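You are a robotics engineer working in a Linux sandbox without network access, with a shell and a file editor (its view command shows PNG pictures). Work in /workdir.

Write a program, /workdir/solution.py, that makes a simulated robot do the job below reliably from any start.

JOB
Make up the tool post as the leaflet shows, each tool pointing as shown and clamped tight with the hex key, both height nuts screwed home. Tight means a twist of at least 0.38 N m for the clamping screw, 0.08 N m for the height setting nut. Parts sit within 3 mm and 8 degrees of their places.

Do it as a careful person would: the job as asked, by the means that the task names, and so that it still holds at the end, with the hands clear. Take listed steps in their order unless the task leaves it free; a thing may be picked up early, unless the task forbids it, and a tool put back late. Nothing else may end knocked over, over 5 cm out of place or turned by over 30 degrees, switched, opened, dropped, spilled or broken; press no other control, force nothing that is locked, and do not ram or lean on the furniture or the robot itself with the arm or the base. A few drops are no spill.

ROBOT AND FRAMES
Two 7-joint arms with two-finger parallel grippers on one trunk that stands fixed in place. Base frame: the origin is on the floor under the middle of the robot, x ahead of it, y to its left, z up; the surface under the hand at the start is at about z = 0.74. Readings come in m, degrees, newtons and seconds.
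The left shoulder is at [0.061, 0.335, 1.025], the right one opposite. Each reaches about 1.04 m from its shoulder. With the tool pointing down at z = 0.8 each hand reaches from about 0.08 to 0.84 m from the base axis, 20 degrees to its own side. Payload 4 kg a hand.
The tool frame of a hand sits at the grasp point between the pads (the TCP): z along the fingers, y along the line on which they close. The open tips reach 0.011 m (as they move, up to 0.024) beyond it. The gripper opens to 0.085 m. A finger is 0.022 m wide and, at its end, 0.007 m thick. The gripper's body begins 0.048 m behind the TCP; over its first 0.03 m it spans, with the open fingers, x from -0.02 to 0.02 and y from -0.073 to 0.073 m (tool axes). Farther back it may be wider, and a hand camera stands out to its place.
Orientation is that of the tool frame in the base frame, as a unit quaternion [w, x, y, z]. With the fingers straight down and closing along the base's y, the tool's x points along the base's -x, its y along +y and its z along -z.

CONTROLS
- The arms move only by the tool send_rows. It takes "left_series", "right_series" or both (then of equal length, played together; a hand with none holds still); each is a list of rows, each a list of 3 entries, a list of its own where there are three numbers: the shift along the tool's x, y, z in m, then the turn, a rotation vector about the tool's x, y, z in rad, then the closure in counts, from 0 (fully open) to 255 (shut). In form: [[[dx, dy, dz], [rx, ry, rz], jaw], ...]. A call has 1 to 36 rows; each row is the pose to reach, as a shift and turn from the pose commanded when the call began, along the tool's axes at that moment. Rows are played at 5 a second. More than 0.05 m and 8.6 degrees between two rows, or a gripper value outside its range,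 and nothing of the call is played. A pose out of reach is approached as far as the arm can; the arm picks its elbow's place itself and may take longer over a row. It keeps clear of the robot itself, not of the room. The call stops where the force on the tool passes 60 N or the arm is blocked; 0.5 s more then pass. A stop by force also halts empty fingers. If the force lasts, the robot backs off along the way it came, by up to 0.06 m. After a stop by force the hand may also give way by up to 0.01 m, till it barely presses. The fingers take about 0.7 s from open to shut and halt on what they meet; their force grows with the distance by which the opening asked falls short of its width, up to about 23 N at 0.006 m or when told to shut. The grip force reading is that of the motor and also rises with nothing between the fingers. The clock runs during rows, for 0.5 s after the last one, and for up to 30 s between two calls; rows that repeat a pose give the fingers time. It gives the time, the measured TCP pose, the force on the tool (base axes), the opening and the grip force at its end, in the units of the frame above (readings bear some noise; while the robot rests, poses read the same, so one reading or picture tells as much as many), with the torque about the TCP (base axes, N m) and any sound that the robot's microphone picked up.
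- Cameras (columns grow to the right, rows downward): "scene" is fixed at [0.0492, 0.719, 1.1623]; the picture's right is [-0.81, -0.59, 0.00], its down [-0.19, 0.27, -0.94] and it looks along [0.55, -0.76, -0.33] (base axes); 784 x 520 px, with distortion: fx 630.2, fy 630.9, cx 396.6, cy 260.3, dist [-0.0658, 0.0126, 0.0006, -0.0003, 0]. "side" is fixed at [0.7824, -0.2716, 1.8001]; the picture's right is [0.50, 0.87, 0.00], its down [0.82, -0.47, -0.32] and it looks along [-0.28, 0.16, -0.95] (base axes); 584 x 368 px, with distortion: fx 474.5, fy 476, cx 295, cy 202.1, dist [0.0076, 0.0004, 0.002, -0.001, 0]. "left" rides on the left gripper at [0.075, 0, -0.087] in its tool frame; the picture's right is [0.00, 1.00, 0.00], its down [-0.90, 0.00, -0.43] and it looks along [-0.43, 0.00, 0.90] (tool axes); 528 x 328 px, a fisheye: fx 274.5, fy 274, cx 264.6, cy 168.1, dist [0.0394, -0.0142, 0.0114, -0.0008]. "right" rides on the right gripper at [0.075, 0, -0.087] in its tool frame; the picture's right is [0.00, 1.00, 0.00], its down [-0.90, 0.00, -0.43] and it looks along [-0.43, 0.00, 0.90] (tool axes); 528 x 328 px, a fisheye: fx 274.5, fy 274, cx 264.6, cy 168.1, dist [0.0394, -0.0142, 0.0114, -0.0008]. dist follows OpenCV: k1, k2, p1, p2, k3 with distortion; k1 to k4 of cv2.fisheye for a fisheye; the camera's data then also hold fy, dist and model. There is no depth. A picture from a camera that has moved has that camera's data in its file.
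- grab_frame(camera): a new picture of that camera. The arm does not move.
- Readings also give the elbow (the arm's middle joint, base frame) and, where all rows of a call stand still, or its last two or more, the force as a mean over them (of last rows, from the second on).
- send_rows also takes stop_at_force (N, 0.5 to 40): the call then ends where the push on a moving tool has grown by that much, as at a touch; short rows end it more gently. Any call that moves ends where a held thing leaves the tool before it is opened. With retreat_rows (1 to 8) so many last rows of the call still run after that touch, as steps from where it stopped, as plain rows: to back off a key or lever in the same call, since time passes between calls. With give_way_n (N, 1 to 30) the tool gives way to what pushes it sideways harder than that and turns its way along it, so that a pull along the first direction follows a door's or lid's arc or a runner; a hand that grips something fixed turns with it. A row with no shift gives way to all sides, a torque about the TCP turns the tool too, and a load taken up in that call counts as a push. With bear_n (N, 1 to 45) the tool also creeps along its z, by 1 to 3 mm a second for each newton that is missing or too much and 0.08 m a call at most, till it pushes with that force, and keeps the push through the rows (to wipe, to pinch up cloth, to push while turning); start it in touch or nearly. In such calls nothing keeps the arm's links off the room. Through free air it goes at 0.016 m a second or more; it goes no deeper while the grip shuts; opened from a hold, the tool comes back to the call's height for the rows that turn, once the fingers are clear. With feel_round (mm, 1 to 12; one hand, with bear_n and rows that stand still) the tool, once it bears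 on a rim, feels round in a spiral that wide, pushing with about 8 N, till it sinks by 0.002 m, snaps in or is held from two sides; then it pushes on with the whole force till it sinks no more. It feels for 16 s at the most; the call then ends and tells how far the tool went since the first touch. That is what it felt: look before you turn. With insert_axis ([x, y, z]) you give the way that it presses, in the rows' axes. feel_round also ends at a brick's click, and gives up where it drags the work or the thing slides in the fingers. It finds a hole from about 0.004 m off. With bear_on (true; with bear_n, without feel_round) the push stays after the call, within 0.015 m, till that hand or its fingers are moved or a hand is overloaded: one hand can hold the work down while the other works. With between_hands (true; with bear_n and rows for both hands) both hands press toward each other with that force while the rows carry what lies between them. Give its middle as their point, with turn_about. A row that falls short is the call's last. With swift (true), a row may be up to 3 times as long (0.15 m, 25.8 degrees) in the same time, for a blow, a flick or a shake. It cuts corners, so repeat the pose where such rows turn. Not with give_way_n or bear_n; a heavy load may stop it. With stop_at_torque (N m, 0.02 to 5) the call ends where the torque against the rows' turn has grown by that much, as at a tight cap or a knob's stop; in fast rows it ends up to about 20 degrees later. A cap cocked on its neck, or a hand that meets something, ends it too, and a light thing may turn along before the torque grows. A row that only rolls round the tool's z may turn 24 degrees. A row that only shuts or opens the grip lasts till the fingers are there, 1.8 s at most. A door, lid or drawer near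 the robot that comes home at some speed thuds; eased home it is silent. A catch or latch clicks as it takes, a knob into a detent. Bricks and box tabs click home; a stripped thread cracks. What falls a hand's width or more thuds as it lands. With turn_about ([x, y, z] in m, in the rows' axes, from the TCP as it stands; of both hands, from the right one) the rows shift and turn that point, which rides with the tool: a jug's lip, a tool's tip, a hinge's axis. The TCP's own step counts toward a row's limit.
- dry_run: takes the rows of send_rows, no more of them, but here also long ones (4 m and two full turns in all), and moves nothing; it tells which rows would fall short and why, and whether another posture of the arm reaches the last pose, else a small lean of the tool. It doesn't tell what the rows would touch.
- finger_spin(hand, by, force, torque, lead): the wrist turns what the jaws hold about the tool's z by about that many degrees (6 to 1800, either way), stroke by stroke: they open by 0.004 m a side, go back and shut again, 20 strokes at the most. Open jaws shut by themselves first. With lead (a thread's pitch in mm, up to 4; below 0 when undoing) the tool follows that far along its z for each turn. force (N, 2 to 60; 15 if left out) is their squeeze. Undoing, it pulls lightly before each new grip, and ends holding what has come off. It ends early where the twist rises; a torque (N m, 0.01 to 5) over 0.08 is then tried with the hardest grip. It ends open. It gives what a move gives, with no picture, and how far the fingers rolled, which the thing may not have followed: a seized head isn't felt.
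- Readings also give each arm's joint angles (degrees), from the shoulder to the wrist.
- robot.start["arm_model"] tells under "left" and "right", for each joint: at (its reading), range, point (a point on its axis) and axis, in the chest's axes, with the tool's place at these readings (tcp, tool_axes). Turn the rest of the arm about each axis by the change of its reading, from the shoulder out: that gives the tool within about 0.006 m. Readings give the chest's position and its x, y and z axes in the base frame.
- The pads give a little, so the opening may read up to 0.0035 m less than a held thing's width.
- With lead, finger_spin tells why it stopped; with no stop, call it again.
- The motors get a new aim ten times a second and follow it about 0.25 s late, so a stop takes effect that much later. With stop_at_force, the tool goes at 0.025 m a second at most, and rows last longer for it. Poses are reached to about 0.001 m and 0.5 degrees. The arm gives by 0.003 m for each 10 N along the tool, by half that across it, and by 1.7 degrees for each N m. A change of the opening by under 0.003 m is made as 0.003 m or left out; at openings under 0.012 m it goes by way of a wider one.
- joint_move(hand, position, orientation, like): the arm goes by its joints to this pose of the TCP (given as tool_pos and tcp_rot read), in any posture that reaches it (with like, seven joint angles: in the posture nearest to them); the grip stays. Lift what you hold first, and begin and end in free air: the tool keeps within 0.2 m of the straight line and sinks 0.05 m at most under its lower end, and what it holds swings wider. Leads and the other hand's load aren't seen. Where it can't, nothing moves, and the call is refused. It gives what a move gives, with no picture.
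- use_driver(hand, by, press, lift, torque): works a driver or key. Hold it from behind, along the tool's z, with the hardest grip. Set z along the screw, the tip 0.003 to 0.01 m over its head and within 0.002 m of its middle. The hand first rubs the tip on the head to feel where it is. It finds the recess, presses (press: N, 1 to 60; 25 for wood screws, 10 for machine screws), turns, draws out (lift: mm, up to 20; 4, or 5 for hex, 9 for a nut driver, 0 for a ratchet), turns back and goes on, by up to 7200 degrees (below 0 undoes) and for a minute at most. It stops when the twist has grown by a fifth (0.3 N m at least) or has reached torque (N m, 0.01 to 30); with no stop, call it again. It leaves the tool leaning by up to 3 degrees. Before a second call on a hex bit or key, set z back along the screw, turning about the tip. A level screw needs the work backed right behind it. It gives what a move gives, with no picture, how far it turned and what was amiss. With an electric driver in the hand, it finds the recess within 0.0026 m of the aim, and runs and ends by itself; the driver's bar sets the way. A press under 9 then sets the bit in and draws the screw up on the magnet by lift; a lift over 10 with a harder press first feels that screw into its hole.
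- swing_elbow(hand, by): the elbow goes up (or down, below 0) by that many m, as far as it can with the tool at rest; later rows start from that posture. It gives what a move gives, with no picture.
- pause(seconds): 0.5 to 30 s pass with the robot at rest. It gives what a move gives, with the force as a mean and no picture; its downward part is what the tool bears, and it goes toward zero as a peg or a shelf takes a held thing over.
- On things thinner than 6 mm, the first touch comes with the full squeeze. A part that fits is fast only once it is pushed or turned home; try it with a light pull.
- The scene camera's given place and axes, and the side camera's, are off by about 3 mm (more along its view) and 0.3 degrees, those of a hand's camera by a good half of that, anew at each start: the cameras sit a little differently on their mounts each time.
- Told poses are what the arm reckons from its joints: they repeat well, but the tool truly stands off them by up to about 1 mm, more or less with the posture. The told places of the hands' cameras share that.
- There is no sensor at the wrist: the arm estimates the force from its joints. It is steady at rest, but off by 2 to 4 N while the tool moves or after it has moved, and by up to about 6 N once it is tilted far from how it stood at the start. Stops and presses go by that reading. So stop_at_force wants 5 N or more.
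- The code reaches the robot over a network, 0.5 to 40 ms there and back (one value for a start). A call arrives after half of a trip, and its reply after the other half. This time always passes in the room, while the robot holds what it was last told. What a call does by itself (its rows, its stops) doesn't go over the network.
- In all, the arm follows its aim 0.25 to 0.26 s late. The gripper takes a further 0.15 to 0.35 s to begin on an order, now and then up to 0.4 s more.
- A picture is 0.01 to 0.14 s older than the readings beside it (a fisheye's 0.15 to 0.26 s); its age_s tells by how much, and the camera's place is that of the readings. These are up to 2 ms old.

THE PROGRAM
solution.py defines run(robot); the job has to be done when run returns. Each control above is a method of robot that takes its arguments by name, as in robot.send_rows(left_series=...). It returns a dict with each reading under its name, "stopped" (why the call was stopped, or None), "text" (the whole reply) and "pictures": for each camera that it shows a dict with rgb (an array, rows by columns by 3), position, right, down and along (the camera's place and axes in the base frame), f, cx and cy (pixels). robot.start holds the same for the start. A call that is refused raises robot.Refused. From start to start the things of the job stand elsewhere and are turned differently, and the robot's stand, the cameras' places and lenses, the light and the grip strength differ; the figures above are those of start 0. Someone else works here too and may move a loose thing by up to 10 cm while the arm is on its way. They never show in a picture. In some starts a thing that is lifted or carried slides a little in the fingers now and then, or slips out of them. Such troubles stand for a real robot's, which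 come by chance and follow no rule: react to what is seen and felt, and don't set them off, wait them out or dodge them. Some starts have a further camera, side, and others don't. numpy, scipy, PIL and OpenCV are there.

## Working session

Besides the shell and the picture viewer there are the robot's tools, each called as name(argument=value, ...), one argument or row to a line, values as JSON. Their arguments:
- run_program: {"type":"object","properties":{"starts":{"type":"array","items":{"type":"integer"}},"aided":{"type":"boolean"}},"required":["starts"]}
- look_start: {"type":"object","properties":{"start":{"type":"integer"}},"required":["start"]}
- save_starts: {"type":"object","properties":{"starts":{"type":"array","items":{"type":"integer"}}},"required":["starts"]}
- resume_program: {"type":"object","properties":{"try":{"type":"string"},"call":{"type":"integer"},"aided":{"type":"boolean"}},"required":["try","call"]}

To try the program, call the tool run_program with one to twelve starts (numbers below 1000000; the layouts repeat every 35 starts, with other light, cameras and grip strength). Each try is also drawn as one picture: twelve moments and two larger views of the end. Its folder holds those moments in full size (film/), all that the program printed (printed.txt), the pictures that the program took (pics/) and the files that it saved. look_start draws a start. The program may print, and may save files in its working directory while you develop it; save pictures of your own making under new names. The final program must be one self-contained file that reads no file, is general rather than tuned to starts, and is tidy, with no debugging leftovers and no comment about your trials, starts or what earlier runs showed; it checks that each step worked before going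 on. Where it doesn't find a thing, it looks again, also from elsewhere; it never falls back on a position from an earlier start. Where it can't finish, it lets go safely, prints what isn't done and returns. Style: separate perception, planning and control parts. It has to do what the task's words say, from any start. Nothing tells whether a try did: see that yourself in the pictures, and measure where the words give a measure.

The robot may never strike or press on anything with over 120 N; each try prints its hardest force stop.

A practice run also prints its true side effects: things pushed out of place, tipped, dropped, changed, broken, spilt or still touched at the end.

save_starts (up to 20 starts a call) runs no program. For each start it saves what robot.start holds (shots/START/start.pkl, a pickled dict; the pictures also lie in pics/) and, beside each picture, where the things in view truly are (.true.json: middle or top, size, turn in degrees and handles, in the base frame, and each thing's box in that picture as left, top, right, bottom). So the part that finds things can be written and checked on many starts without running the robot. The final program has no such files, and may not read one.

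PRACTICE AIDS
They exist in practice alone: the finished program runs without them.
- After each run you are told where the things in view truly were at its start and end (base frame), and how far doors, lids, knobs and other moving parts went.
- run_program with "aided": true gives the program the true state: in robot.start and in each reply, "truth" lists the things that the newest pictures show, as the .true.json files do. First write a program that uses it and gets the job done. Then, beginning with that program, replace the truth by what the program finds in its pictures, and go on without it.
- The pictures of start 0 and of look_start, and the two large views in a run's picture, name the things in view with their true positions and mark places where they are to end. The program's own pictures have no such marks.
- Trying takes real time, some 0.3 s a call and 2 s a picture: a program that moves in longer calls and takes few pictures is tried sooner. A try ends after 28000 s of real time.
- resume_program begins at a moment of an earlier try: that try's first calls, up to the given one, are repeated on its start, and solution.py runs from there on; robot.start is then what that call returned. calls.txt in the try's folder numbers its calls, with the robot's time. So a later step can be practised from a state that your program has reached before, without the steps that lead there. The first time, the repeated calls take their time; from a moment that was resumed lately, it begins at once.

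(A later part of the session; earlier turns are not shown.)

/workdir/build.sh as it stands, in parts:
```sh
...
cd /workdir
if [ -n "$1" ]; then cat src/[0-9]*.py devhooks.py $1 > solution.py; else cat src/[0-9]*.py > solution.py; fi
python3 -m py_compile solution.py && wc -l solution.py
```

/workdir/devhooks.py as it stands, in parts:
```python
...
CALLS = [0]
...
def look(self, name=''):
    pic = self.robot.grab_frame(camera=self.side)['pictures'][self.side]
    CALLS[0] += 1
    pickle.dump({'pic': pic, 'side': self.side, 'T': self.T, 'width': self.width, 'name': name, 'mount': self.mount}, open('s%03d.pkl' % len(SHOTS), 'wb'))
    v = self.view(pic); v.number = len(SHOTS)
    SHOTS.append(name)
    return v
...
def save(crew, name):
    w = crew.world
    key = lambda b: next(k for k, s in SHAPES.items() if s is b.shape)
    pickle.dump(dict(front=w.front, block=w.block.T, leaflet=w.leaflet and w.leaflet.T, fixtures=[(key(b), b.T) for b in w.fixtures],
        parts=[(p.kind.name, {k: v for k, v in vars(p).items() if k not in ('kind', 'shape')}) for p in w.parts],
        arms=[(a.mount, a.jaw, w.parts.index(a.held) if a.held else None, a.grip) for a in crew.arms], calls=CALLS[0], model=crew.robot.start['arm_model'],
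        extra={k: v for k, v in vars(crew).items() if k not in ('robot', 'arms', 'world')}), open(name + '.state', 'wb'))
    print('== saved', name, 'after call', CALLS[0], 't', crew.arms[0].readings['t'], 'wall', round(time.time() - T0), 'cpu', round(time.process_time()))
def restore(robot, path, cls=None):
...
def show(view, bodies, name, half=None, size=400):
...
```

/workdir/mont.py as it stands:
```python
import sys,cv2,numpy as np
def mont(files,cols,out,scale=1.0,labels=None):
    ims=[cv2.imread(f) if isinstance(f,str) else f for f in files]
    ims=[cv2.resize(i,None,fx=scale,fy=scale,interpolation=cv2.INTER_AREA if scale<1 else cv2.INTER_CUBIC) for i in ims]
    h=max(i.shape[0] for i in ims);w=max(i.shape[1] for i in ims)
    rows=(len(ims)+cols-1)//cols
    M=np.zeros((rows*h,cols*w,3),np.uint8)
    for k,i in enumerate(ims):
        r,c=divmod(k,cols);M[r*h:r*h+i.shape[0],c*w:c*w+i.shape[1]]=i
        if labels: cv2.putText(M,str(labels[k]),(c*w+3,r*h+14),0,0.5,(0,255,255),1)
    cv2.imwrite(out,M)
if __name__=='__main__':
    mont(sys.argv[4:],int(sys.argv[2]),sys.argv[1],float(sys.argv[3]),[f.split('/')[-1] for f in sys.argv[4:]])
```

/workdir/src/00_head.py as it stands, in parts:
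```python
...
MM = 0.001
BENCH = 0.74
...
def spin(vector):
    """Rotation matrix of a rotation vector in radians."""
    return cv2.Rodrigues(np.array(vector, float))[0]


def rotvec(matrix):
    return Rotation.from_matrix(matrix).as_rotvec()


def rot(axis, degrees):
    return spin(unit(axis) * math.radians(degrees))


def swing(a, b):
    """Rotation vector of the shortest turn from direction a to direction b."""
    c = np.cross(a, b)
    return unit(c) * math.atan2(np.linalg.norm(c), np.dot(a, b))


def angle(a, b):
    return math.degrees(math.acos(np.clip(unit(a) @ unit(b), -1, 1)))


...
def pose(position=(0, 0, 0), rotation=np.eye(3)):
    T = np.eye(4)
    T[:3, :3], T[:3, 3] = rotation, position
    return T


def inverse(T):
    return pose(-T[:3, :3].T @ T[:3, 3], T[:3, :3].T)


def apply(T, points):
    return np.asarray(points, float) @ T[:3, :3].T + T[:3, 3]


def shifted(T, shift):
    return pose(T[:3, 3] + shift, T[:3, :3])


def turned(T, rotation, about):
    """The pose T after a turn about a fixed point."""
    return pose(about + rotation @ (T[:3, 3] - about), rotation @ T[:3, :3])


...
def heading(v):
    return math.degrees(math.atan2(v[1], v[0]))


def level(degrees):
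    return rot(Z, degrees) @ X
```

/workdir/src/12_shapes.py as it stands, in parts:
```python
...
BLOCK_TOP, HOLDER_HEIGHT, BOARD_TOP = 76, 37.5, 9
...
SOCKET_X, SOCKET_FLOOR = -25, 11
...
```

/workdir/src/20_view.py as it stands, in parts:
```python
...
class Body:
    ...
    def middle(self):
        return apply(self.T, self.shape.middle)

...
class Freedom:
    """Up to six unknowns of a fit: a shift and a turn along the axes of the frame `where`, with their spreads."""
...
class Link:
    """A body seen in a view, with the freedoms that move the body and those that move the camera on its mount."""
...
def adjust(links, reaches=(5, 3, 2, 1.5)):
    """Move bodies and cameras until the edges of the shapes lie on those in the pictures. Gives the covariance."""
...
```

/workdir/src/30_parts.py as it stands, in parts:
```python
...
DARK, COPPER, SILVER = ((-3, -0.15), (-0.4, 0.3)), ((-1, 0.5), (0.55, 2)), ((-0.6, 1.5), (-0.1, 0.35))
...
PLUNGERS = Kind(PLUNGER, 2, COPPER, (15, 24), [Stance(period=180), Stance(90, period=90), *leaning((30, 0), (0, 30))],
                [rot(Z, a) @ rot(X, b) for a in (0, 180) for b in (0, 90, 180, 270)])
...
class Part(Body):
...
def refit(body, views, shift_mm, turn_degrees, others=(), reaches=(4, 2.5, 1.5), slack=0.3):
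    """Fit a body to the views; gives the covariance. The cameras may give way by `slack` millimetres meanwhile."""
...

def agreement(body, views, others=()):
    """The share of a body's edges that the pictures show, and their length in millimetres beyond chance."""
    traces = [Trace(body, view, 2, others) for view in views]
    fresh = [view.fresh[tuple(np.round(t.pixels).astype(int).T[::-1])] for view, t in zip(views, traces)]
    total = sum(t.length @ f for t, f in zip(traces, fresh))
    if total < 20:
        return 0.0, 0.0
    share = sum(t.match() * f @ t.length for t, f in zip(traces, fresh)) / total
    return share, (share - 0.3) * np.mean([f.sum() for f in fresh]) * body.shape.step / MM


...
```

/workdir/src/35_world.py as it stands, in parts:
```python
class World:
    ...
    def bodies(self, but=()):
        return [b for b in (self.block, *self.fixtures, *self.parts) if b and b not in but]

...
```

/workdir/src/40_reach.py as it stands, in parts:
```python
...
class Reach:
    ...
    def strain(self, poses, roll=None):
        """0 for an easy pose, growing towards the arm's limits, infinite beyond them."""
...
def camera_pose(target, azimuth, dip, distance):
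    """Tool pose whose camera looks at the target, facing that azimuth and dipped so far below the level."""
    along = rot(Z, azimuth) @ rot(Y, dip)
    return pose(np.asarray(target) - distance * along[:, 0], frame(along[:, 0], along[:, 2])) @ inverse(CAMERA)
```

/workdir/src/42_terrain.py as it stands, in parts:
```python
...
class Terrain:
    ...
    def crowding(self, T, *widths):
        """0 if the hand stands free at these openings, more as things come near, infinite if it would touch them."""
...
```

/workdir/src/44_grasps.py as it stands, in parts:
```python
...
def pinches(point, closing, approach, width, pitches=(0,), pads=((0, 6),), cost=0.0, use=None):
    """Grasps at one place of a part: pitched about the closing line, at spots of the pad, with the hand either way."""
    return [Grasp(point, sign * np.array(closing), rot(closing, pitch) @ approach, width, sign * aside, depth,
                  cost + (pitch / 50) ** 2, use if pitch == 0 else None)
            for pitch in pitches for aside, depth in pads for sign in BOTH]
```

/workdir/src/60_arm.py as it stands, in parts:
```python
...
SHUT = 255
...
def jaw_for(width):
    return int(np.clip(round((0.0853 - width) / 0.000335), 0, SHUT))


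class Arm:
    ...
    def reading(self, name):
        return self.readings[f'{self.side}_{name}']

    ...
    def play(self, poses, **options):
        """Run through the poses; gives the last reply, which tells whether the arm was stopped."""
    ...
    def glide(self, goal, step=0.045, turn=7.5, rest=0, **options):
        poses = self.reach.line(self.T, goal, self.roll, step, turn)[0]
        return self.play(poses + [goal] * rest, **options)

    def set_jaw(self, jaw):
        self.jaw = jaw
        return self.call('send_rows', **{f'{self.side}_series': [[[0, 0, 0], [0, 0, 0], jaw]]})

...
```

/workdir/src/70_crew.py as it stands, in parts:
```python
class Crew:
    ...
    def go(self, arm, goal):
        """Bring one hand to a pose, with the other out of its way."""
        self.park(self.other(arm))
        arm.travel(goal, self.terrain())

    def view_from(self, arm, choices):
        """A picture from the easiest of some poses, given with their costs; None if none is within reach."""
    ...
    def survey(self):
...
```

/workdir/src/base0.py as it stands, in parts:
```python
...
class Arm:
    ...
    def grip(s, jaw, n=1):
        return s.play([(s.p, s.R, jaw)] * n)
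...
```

View /workdir/v/a.png

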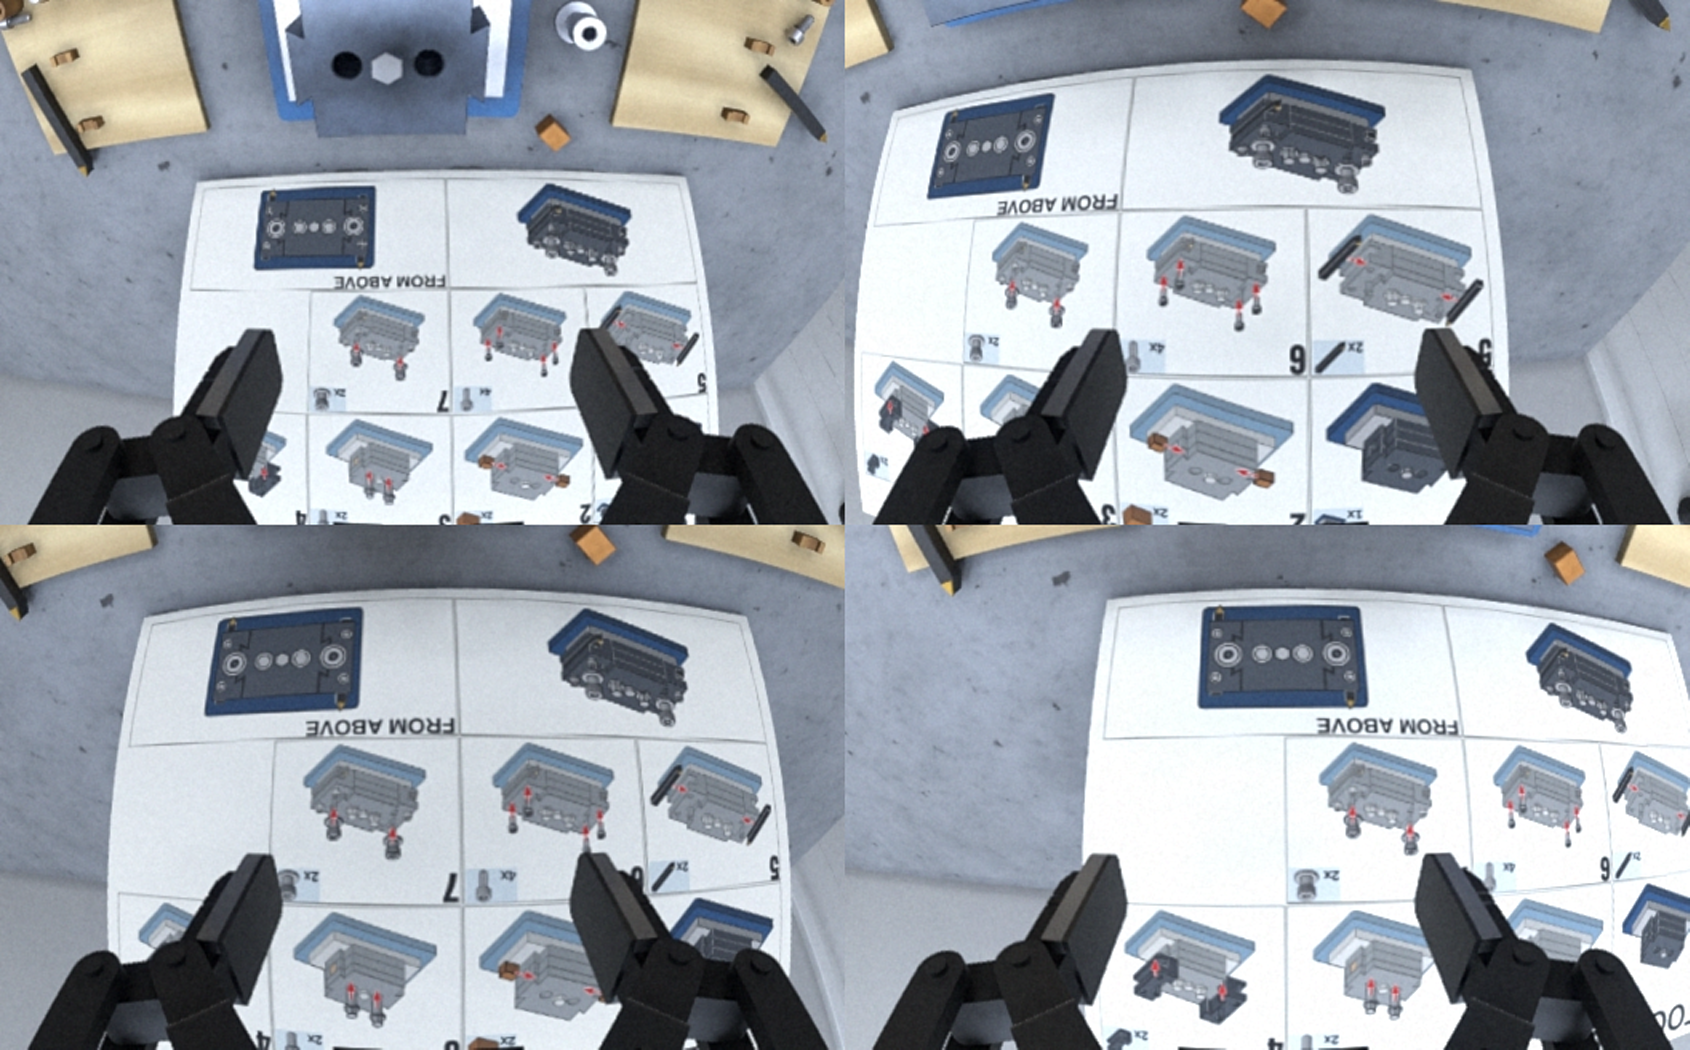

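```bash
cd /workdir && cat > xh.py <<'EOF'


def truth(arm, name):
    r = arm.robot.grab_frame(camera=arm.side); CALLS[0] += 1
    for t in r.get('truth') or []:
        if name in t['name']: print('   truth', t['name'], t['centre'], t['yaw'], t['tilt'])
def nearest(w, kind, xy):
    return min((p for p in w.parts if p.kind is kind), key=lambda p: np.linalg.norm(p.middle[:2] - xy))
def inspect(crew, arm, part, azs=(0, 70)):
    base = heading(arm.reach.shoulder - part.middle)
    views = [crew.view_from(arm, [(camera_pose(part.middle, base + a + d, dip, 0.17), abs(d) / 100 + abs(dip - 70) / 100)
                                  for dip in (55, 65, 75, 85, 95, 105) for d in (0, -20, 20)]) for a in azs]
    views = [v for v in views if v]
    before = part.middle
    refit(part, views, 2, 4, crew.world.bodies([part]), (6, 4, 2.5, 1.5))
    print('inspect', part.kind.name, (part.middle - before) / MM, round(part.match, 2), part.middle)
    part.views = views
    return views
def pick(crew, arm, part, grasp, extra=0.010, lift=0.05):
    arm.jaw = jaw_for(grasp.width + extra)
    goal = part.T @ grasp.T
    print('pick strain', arm.reach.strain(goal), 'crowd', crew.terrain([part]).crowding(goal, grasp.width, grasp.width + extra))
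    crew.go(arm, shifted(goal, 0.035 * Z))
    v = arm.look(); before = part.middle
    refit(part, [v, *getattr(part, 'views', [])], 1, 2, crew.world.bodies([part]))
    print('hover', (part.middle - before) / MM, round(part.match, 2))
    show(v, [part], 'hover')
    goal = part.T @ grasp.T
    r = arm.glide(goal, step=0.02, stop_at_force=12)
    print('down', r['stopped'], (arm.T - goal)[:3, 3] / MM, arm.force)
    arm.set_jaw(SHUT)
    print('width', arm.width, grasp.width, arm.reading('grasp_force'), arm.force)
    arm.held, arm.grip = part, inverse(arm.T) @ part.T
    arm.glide(shifted(arm.T, lift * Z), step=0.025, rest=2)
    print('lifted', arm.width, arm.force)
    return gauge(arm)
def gauge(arm, v=None, others=()):
    v = v or arm.look(); part = arm.held
    moves = Freedom(pose(part.middle, arm.T[:3, :3]), (1.5, 1.0, 1.5), (2, 4, 2))
    c = adjust([Link(part, v, [moves], (), others)], (5, 3, 2, 1.5))
    part.match = agreement(part, [v], others)[0]
    print('gauge', moves.value[:3] / MM, np.degrees(moves.value[3:]), round(part.match, 2), 'sd', np.sqrt(np.diag(c))[:3] / MM, np.degrees(np.sqrt(np.diag(c))[3:]))
    arm.grip = inverse(arm.T) @ part.T
    print('  grip', apply(arm.grip, part.shape.middle) / MM, np.degrees(rotvec(arm.grip[:3, :3])))
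    show(v, [part], 'held')
    return v
def sight(crew, arm, v=None):
    v = v or arm.look(); b = crew.world.block; before = b.T
    refit(b, [v], (2, 2, 0.3), (0.05, 0.05, 1), [p for p in crew.world.parts], (6, 4, 2.5, 1.5), slack=0.2)
    print('block', (b.T - before)[:3, 3] / MM, round(heading(b.T[:3, 0]), 2), round(b.match, 2), b.T[:3, 3])
    show(v, [b, *crew.world.parts], 'block', half=150, size=600)
    return v
def rel(crew, T): return (inverse(crew.world.block.T) @ T)[:3, 3] / MM
EOF
cat > e2.py <<'EOF'

def run(robot):
    crew = restore(robot, 'runs/010_start0/survey.state'); w = crew.world; L, R = crew.arms
    print(L.mount, R.mount, w.block.T)
    for arm, side, xy in ((R, -1, (0.632, -0.467)), (L, 1, (0.728, 0.095))):
        part = nearest(w, PLUNGERS, xy)
        inspect(crew, arm, part)
        place = w.block.T @ pose(np.array([0, side * 41, 46.05]) * MM, rot(Z, -90 * side))
        terrain = crew.terrain([part])
        best = []
        for tw in PLUNGERS.twins:
            for g in pinches((-5, 0, 8), Y, -Z, 15.8, (0, 15, 30, -15, -30), ((6, 6), (-6, 6))):
                T, P = part.T @ tw @ g.T, shifted(place, side * 0.012 * Y) @ g.T
                if T[2, 2] < -0.5:
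                    best.append((g.cost + arm.reach.strain(T) + arm.reach.strain(P) + terrain.crowding(T, 0.016, 0.026) + terrain.crowding(P, 0.016), len(best), tw, g))
        cost, _, tw, g = min(best); print('cost', cost, g.T)
        part.T = part.T @ tw
        pick(crew, arm, part, g)
        truth(arm, 'plunger')
        out = lambda d: w.block.T @ pose(np.array([0, side * (41 + d), 46.05]) * MM, rot(Z, -90 * side)) @ inverse(arm.grip)
        crew.go(arm, out(28))
        v = sight(crew, arm); gauge(arm, v)
        arm.glide(out(22), rest=1)
        print('aim err', rel(crew, part.T), arm.force)
        save(crew, 'before' + arm.side)
        axis = (arm.T[:3, :3].T @ part.T[:3, 0]).tolist()
        r = arm.play([arm.T] * 10, bear_n=8, feel_round=3, insert_axis=axis)
        print(r['text'])
        print('after', rel(crew, part.T), arm.force)
        v = sight(crew, arm); gauge(arm, v); print('after', rel(crew, part.T))
        arm.held = None
        arm.set_jaw(jaw_for(0.024))
        back = out(33); arm.glide(back, rest=1)
        v = sight(crew, arm); truth(arm, 'plunger')
        arm.set_jaw(SHUT)
        r = arm.glide(out(0), step=0.005, stop_at_force=8)
        print('pushed', r['stopped'], rel(crew, arm.T), arm.force)
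        arm.glide(out(35), rest=2)
        part.T = out(0) @ arm.grip
        arm.set_jaw(jaw_for(0.05))
        v = sight(crew, arm); truth(arm, 'plunger')
        save(crew, 'plunger' + arm.side)
EOF
sed -i 's/cat src\/\[0-9\]\*.py devhooks.py \$1/cat src\/[0-9]*.py devhooks.py "$@"/' build.sh; cat build.sh; ./build.sh xh.py e2.py
```

```text
#!/bin/bash
# usage: build.sh [exp file]  -> solution.py
cd /workdir
if [ -n "$1" ]; then cat src/[0-9]*.py devhooks.py "$@" > solution.py; else cat src/[0-9]*.py > solution.py; fi
python3 -m py_compile solution.py && wc -l solution.py
1520 solution.py
```

resume_program(
  try="010_start0",
  call=70,
  aided=true,
)

```text
start 0: the program crashed; ended at 123 s after 21 calls; force stops 0; side effects: post base is still touched; post plunger is still touched; picture: runs/011_start0/film.png
truly, at the start (base frame, m): locking plunger middle [0.632, -0.467, 0.748], turned -72.0 degrees; cam spindle middle [0.452, -0.312, 0.762], turned 132.0 degrees; spare tool holder middle [0.464, -0.202, 0.773], turned 150.0 degrees; spare turning tool middle [0.689, -0.305, 0.755], turned 101.0 degrees; locking plunger middle [0.728, 0.095, 0.748], turned -130.0 degrees; cam spindle middle [0.58, 0.175, 0.773], turned -90.0 degrees; spare tool holder middle [0.521, 0.354, 0.768], turned 85.0 degrees; spare turning tool middle [0.676, 0.309, 0.755], turned 155.0 degrees; clamping screw middle [0.582, -0.258, 0.765], turned -89.0 degrees; clamping screw middle [0.595, -0.309, 0.754], turned 133.0 degrees; height setting nut middle [0.485, -0.386, 0.755], turned 1.0 degrees; clamping screw middle [0.58, 0.23, 0.765], turned -90.0 degrees; clamping screw middle [0.612, 0.281, 0.754], turned -158.0 degrees; height setting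 nut middle [0.645, 0.1, 0.755], turned 53.0 degrees; large hex key middle [0.482, -0.057, 0.759], turned -95.0 degrees; second holder board middle [0.605, 0.225, 0.759], turned -90.0 degrees
truly, at the end (base frame, m): locking plunger middle [0.655, -0.085, 0.794], turned -89.0 degrees; cam spindle middle [0.452, -0.312, 0.762], turned 132.0 degrees; spare tool holder middle [0.464, -0.202, 0.773], turned 150.0 degrees; spare turning tool middle [0.689, -0.305, 0.755], turned 101.0 degrees; locking plunger middle [0.728, 0.095, 0.748], turned -130.0 degrees; cam spindle middle [0.58, 0.175, 0.773], turned -90.0 degrees; spare tool holder middle [0.521, 0.354, 0.768], turned 85.0 degrees; spare turning tool middle [0.676, 0.309, 0.755], turned 155.0 degrees; clamping screw middle [0.582, -0.258, 0.765], turned -89.0 degrees; clamping screw middle [0.595, -0.309, 0.754], turned 133.0 degrees; height setting nut middle [0.485, -0.386, 0.755], turned 1.0 degrees; clamping screw middle [0.58, 0.23, 0.765], turned -90.0 degrees; clamping screw middle [0.612, 0.281, 0.754], turned -158.0 degrees; height setting nut middle [0.645, 0.1, 0.755], turned 53.0 degrees; tool post block middle [0.655, -0.02, 0.781], turned -90.0 degrees; hex key rest middle [0.482, -0.057, 0.748], turned -95.0 degrees
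 [ 0.6317 -0.4674  0.7462]
cost inf [[-1.      0.      0.      0.001 ]
 [ 0.      1.      0.      0.    ]
 [ 0.      0.     -1.      0.0264]
 [ 0.      0.      0.      1.    ]]
pick strain 0.0 crowd inf
hover [0.2319 0.2942 0.172 ] 0.77
down None [-0.6296 -0.0433 -0.6707] [-0.2  1.2  1.6]
width 0.016 0.0158 22.8 [-0.1  1.1  2.2]
lifted 0.016 [ 0.6  0.4 -0.5]
gauge [-1.6403  0.2879  0.341 ] [ 0.022  -3.4644  0.6654] 0.79 sd [0.2905 0.1222 0.4303] [0.8239 0.4733 0.601 ]
  grip [-0.5718 -0.3925 18.4741] [ -1.3148 176.5455   0.2098]
   truth locking plunger [0.632, -0.467, 0.798] -72.0 0
   truth locking plunger [0.728, 0.095, 0.748] -130.0 0
block [-0.1863 -0.0183  0.0684] 0.09 0.74 [ 0.6548 -0.02    0.7396]
gauge [ 1.0622 -0.1645 -1.5761] [ 0.3192 -0.5576  0.5952] 0.74 sd [0.2969 0.1355 0.4403] [0.902  0.468  0.6492]
  grip [ 0.4904 -0.5569 16.898 ] [ -2.2113 175.976    0.7206]
aim err [  0.3894 -64.375   46.0368] [ 0.2 -1.1  0. ]
Traceback (most recent call last):
  File "solution.py", line 1503, in run
    save(crew, 'before' + arm.side)
    ~~~~^^^^^^^^^^^^^^^^^^^^^^^^^^^
  File "solution.py", line 1399, in save
    pickle.dump(dict(front=w.front, block=w.block.T, leaflet=w.leaflet and w.leaflet.T, fixtures=[(key(b), b.T) for b in w.fixtures],
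    ~~~~~~~~~~~^^^^^^^^^^^^^^^^^^^^^^^^^^^^^^^^^^^^^^^^^^^^^^^^^^^^^^^^^^^^^^^^^^^^^^^^^^^^^^^^^^^^^^^^^^^^^^^^^^^^^^^^^^^^^^^^^^^^^^
_pickle.PicklingError: Can't pickle <class '<run_path>.View'>: import of module '<run_path>' failed
```

```bash
cd /workdir && python3 - <<'EOF'
import re
p='devhooks.py'; s=open(p).read()
s=s.replace("if k not in ('kind', 'shape')})","if k not in ('kind', 'shape', 'views')})")
open(p,'w').write(s)
p='src/30_parts.py'; s=open(p).read()
s=s.replace('''def agreement(body''','''def flat_pose(part, bench):
    """The pose near its own in which a part lies flat on the bench, on a board or in a socket; None if it leans."""
    up = part.T[2, :3]
    ups = [twin[:3, :3] @ stance.rotation[2] for stance in part.kind.stances if not stance.leaning for twin in part.kind.twins]
    if part.kind.tints is SILVER:
        ups = [math.hypot(*u[:2]) * level(heading(up)) + u[2] * Z for u in ups]
    nearest = min(ups, key=lambda u: angle(u, up))
    T = turned(part.T, spin(swing(part.T[:3, :3] @ nearest, Z)), part.middle)
    drops = bench + MM * np.array([0, BOARD_TOP, SOCKET_FLOOR, 16]) - apply(T, part.shape.corners)[:, 2].min()
    drop = drops[np.argmin(abs(drops))]
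    return shifted(T, drop * Z) if angle(nearest, up) < 7 and abs(drop) < 0.003 else None


def refine(part, views, others, bench):
    """Fit a part to close views, lying flat unless it looks clearly better otherwise."""
    refit(part, views, 2, 4, others, (6, 4, 2.5, 1.5))
    T = flat_pose(part, bench)
    if T is not None:
        flat = Part(part.kind, T)
        refit(flat, views, (2, 2, 0.1), (0.1, 0.1, 4), others)
        if flat.match > part.match - 0.06:
            part.T, part.match = flat.T, flat.match


def agreement(body''')
open(p,'w').write(s)
p='xh.py'; s=open(p).read()
s=s.replace("refit(part, views, 2, 4, crew.world.bodies([part]), (6, 4, 2.5, 1.5))","refine(part, views, crew.world.bodies([part]), BENCH)")
s=s.replace("refit(part, [v, *getattr(part, 'views', [])], 1, 2, crew.world.bodies([part]))","refine(part, [v, *getattr(part, 'views', [])], crew.world.bodies([part]), BENCH)")
s=s.replace("(1.5, 1.0, 1.5), (2, 4, 2))","(1.0, 0.7, 0.5), (1.5, 1.5, 1.5))")
open(p,'w').write(s)
EOF
./build.sh xh.py e2.py; python3 mont.py v/a.png 4 1 runs/011_start0/o*.png
```

```text
1544 solution.py
```

resume_program(
  try="010_start0",
  call=70,
  aided=true,
)

```text
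start 0: the program ran to its end; ended at 205 s after 69 calls; force stops 0; side effects: none; picture: runs/012_start0/film.png
truly, at the start (base frame, m): locking plunger middle [0.632, -0.467, 0.748], turned -72.0 degrees; cam spindle middle [0.452, -0.312, 0.762], turned 132.0 degrees; spare tool holder middle [0.464, -0.202, 0.773], turned 150.0 degrees; spare turning tool middle [0.689, -0.305, 0.755], turned 101.0 degrees; locking plunger middle [0.728, 0.095, 0.748], turned -130.0 degrees; cam spindle middle [0.58, 0.175, 0.773], turned -90.0 degrees; spare tool holder middle [0.521, 0.354, 0.768], turned 85.0 degrees; spare turning tool middle [0.676, 0.309, 0.755], turned 155.0 degrees; clamping screw middle [0.582, -0.258, 0.765], turned -89.0 degrees; clamping screw middle [0.595, -0.309, 0.754], turned 133.0 degrees; height setting nut middle [0.485, -0.386, 0.755], turned 1.0 degrees; clamping screw middle [0.58, 0.23, 0.765], turned -90.0 degrees; clamping screw middle [0.612, 0.281, 0.754], turned -158.0 degrees; height setting nut middle [0.645, 0.1, 0.755], turned 53.0 degrees; large hex key middle [0.482, -0.057, 0.759], turned -95.0 degrees; second holder board middle [0.605, 0.225, 0.759], turned -90.0 degrees
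truly, at the end (base frame, m): locking plunger middle [0.655, -0.061, 0.793], turned 91.0 degrees; cam spindle middle [0.452, -0.312, 0.762], turned 132.0 degrees; spare tool holder middle [0.464, -0.202, 0.773], turned 150.0 degrees; spare turning tool middle [0.689, -0.305, 0.755], turned 101.0 degrees; locking plunger middle [0.653, 0.043, 0.778], turned 104.0 degrees; cam spindle middle [0.58, 0.175, 0.773], turned -90.0 degrees; spare tool holder middle [0.521, 0.354, 0.768], turned 85.0 degrees; spare turning tool middle [0.676, 0.309, 0.755], turned 155.0 degrees; clamping screw middle [0.582, -0.258, 0.765], turned -89.0 degrees; clamping screw middle [0.595, -0.309, 0.754], turned 133.0 degrees; height setting nut middle [0.485, -0.386, 0.755], turned 1.0 degrees; clamping screw middle [0.58, 0.23, 0.765], turned -90.0 degrees; clamping screw middle [0.612, 0.281, 0.754], turned -158.0 degrees; height setting nut middle [0.645, 0.1, 0.755], turned 53.0 degrees; tool post block middle [0.655, -0.02, 0.781], turned -90.0 degrees; second holder board middle [0.605, 0.225, 0.759], turned -90.0 degrees
lock [-0.2456  0.564  -0.2243] 0.06 0.69 [ 0.6548 -0.0191  0.7403]
gauge [0.1237 0.4812 0.027 ] [ 0.0181  3.983  -0.165 ] 0.75 sd [0.2336 0.1053 0.3268] [0.7681 0.4825 0.4956]
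  grip [-0.6457  0.2076 19.2193] [  -0.2139 -177.0093    0.1282]
aim err [ 0.2358 62.4455 46.4251] [ 0.8  0.9 -3.5]
== saved beforeleft after call 127 t 180.2 wall 61 cpu 6
  # 128 197.5 send_rows ['the left tool went since the first touch: [-0.0006, -0.0003, -0.0048]']
t: 197.5
left_tool_pos: [0.6544, 0.0429, 0.8095]
left_tcp_rot: [-0.003, 0.706, 0.708, -0.025]
left_force: [-3.6, 8.9, -2.0]
left_mean force: [1.17, 8.24, -1.12]
left_moment: [0.17, 0.13, -0.17]
left_width: 0.016
left_grasp_force: 23.0
left_joint angles: [36.2, 64.0, 34.2, 48.6, -33.8, 76.4, -99.8]
left_elbow: [0.3699, 0.1109, 1.2059]
right_tool_pos: [0.3293, -0.4499, 1.0305]
right_tcp_rot: [0.001, 0.907, 0.42, 0.0]
right_force: [-0.2, 0.0, 0.0]
right_mean force: [-0.54, 0.18, -0.33]
right_moment: [-0.23, 0.1, -0.14]
right_width: 0.0505
right_grasp_force: 0.1
right_joint angles: [-42.0, 0.3, -17.9, 109.3, 0.3, 70.3, 73.7]
right_elbow: [0.057, -0.335, 1.446]
left joints allow a turn about the tool's z of: [300.0, -80.0]
the left tool went since the first touch: [-0.0006, -0.0003, -0.0048]
chest position: [-0.0001, 0.0003, 1.025]
chest axes: [[1.0, 0.0, 0.0001], [0.0, 1.0, -0.0002], [-0.0001, 0.0002, 1.0]]
after [-1.2108 60.9301 42.0194] [-3.6  8.9 -2. ]
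block [ 0.429  -0.5432  0.1071] 0.08 0.71 [ 0.6552 -0.0196  0.7404]
gauge [0.0204 0.0761 0.1806] [-0.3602  0.7506  0.3273] 0.69 sd [0.2356 0.1046 0.3361] [0.7458 0.4853 0.5178]
  grip [-0.6254  0.2837 19.3998] [   0.2769 -176.2579    0.6963]
after [-1.5076 61.6075 41.7074]
block [-0.0865  0.4712 -0.4088] 0.12 0.7 [ 0.6552 -0.0192  0.74  ]
   truth locking plunger [0.655, -0.061, 0.793] 91.0 0
   truth locking plunger [0.653, 0.043, 0.778] 104.0 0
  # 135 202.7 send_rows ["stopped in row 5 (left hand): the force on the tool changed by as much as was asked; the commanded pose now lies on the row's line, as far along as the tool got"]
pushed stopped in row 5 (left hand): the force on the tool changed by as much as was asked; the commanded pose now lies on the row's line, as far along as the tool got [ 1.2653 62.2255 74.0107] [ 1.7  1.2 -1.3]
block [-0.1514 -0.3292  0.165 ] 0.01 0.69 [ 0.655  -0.0195  0.7402]
   truth locking plunger [0.655, -0.061, 0.793] 91.0 0
   truth locking plunger [0.653, 0.043, 0.778] 104.0 0
== saved plungerleft after call 139 t 205.1 wall 83 cpu 7
```

```bash
cd /workdir && grep -v "^\(left\|right\|chest\)" runs/012_start0/printed.txt | head -60; python3 mont.py v/a.png 4 0.7 runs/012_start0/o*.png
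```

```text
[[ 1.     -0.0037  0.0003 -0.0007]
 [ 0.0037  1.     -0.0024  0.0017]
 [-0.0003  0.0024  1.     -0.0004]
 [ 0.      0.      0.      1.    ]] [[ 1.      0.0019  0.0015  0.0005]
 [-0.0019  1.     -0.0075  0.0025]
 [-0.0015  0.0075  1.      0.0016]
 [ 0.      0.      0.      1.    ]] [[ 1.     -0.0027 -0.0017  0.655 ]
 [ 0.0027  1.      0.0017 -0.02  ]
 [ 0.0017 -0.0017  1.      0.7395]
 [ 0.      0.      0.      1.    ]]
inspect plunger [-0.6022 -0.021  -0.055 ] 0.78 [ 0.6322 -0.4672  0.7479]
cost 3.7199999999999998 [[ 1.      0.      0.     -0.011 ]
 [-0.     -1.      0.      0.    ]
 [ 0.     -0.     -1.      0.0264]
 [ 0.      0.      0.      1.    ]]
pick strain 0.0 crowd 0.0
hover [ 0.1302  0.0676 -0.0201] 0.76
down None [-0.1419 -0.3589 -0.0606] [-0.1  0.7  1.3]
width 0.016 0.0158 23.0 [-0.3  0.7  1.3]
lifted 0.016 [ 0.4  0.2 -0.8]
gauge [-0.5393 -0.2674  0.2889] [-0.0722 -2.0247  1.0293] 0.82 sd [0.1919 0.1019 0.3294] [0.6997 0.4466 0.531 ]
  grip [10.1305 -0.7561 18.5606] [-179.7588   -1.0858   -3.4622]
   truth locking plunger [0.632, -0.467, 0.798] -72.0 0
   truth locking plunger [0.728, 0.095, 0.748] -130.0 0
block [0.2027 0.1959 0.5029] 0.14 0.73 [ 0.6552 -0.0198  0.74  ]
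gauge [-0.7384  0.8311  0.7993] [ 1.428   3.182  -0.7779] 0.55 sd [0.2511 0.1285 0.3536] [0.9347 0.5798 0.516 ]
  grip [ 9.3921  0.075  19.3599] [-178.3573    0.1855    1.5027]
aim err [  0.2753 -63.0311  46.1749] [0.3 0.3 0. ]
== saved beforeright after call 91 t 125.8 wall 23 cpu 4
  # 92 130.3 send_rows ['the right tool went since the first touch: [-0.0013, 0.0091, -0.0018]', 'stopped in row 10 (right hand): it sank and bears again, or is held from two sides; the commanded pose is now the measured one']
t: 130.3
the right tool went since the first touch: [-0.0013, 0.0091, -0.0018]
stopped in row 10 (right hand): it sank and bears again, or is held from two sides; the commanded pose is now the measured one
after [ -0.5209 -53.2226  44.4229] [ 0.6 -0.8  0.1]
block [ 0.0317 -0.1052  0.1476] 0.24 0.71 [ 0.6553 -0.0199  0.7402]
gauge [-0.5325 -0.6847  0.0494] [-0.5109 -0.5784  0.8138] 0.33 sd [0.2363 0.1644 0.3744] [1.1354 0.5764 0.7548]
  grip [ 8.8596 -0.6097 19.4093] [-178.8765   -1.0905    0.6213]
after [ -1.2615 -53.6847  44.2688]
block [ 0.4341 -1.0904  0.2924] 0.08 0.75 [ 0.6557 -0.021   0.7405]
   truth locking plunger [0.655, -0.073, 0.793] 90.0 8
   truth locking plunger [0.728, 0.095, 0.748] -130.0 0
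  # 99 136.0 send_rows ["stopped in row 7 (right hand): the force on the tool changed by as much as was asked; the commanded pose now lies on the row's line, as far along as the tool got"]
pushed stopped in row 7 (right hand): the force on the tool changed by as much as was asked; the commanded pose now lies on the row's line, as far along as the tool got [  0.4516 -60.7555  73.0246] [ 0.9 -0.9  1.1]
block [-0.6349  1.3152  0.1125] 0.18 0.74 [ 0.6551 -0.0197  0.7406]
   truth locking plunger [0.655, -0.061, 0.793] 91.0 0
   truth locking plunger [0.728, 0.095, 0.748] -130.0 0
== saved plungerright after call 103 t 138.4 wall 35 cpu 4
inspect plunger [-0.901   0.7425 -5.5197] 0.77 [0.7277 0.0953 0.742 ]
cost inf [[-1.      0.      0.      0.001 ]
 [ 0.      1.      0.      0.    ]
 [ 0.      0.     -1.      0.0264]
 [ 0.      0.      0.      1.    ]]
pick strain 0.3028242611130365 crowd inf
hover [0.9691 0.0194 3.4178] 0.7
down None [-0.389  -0.096   0.1907] [-0.2 -0.2  0.6]
width 0.016 0.0158 22.8 [-0.6  0.2  1. ]
lifted 0.016 [ 4.3  0.9 -1.8]
gauge [-1.5831  0.1627  0.0958] [-0.3201 -0.9043  0.1841] 0.78 sd [0.2286 0.1056 0.3271] [0.7405 0.4568 0.5226]
  grip [-0.7694 -0.2737 19.1923] [ -0.0363 179.0073  -0.1569]
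   truth locking plunger [0.655, -0.061, 0.793] 91.0 0
```

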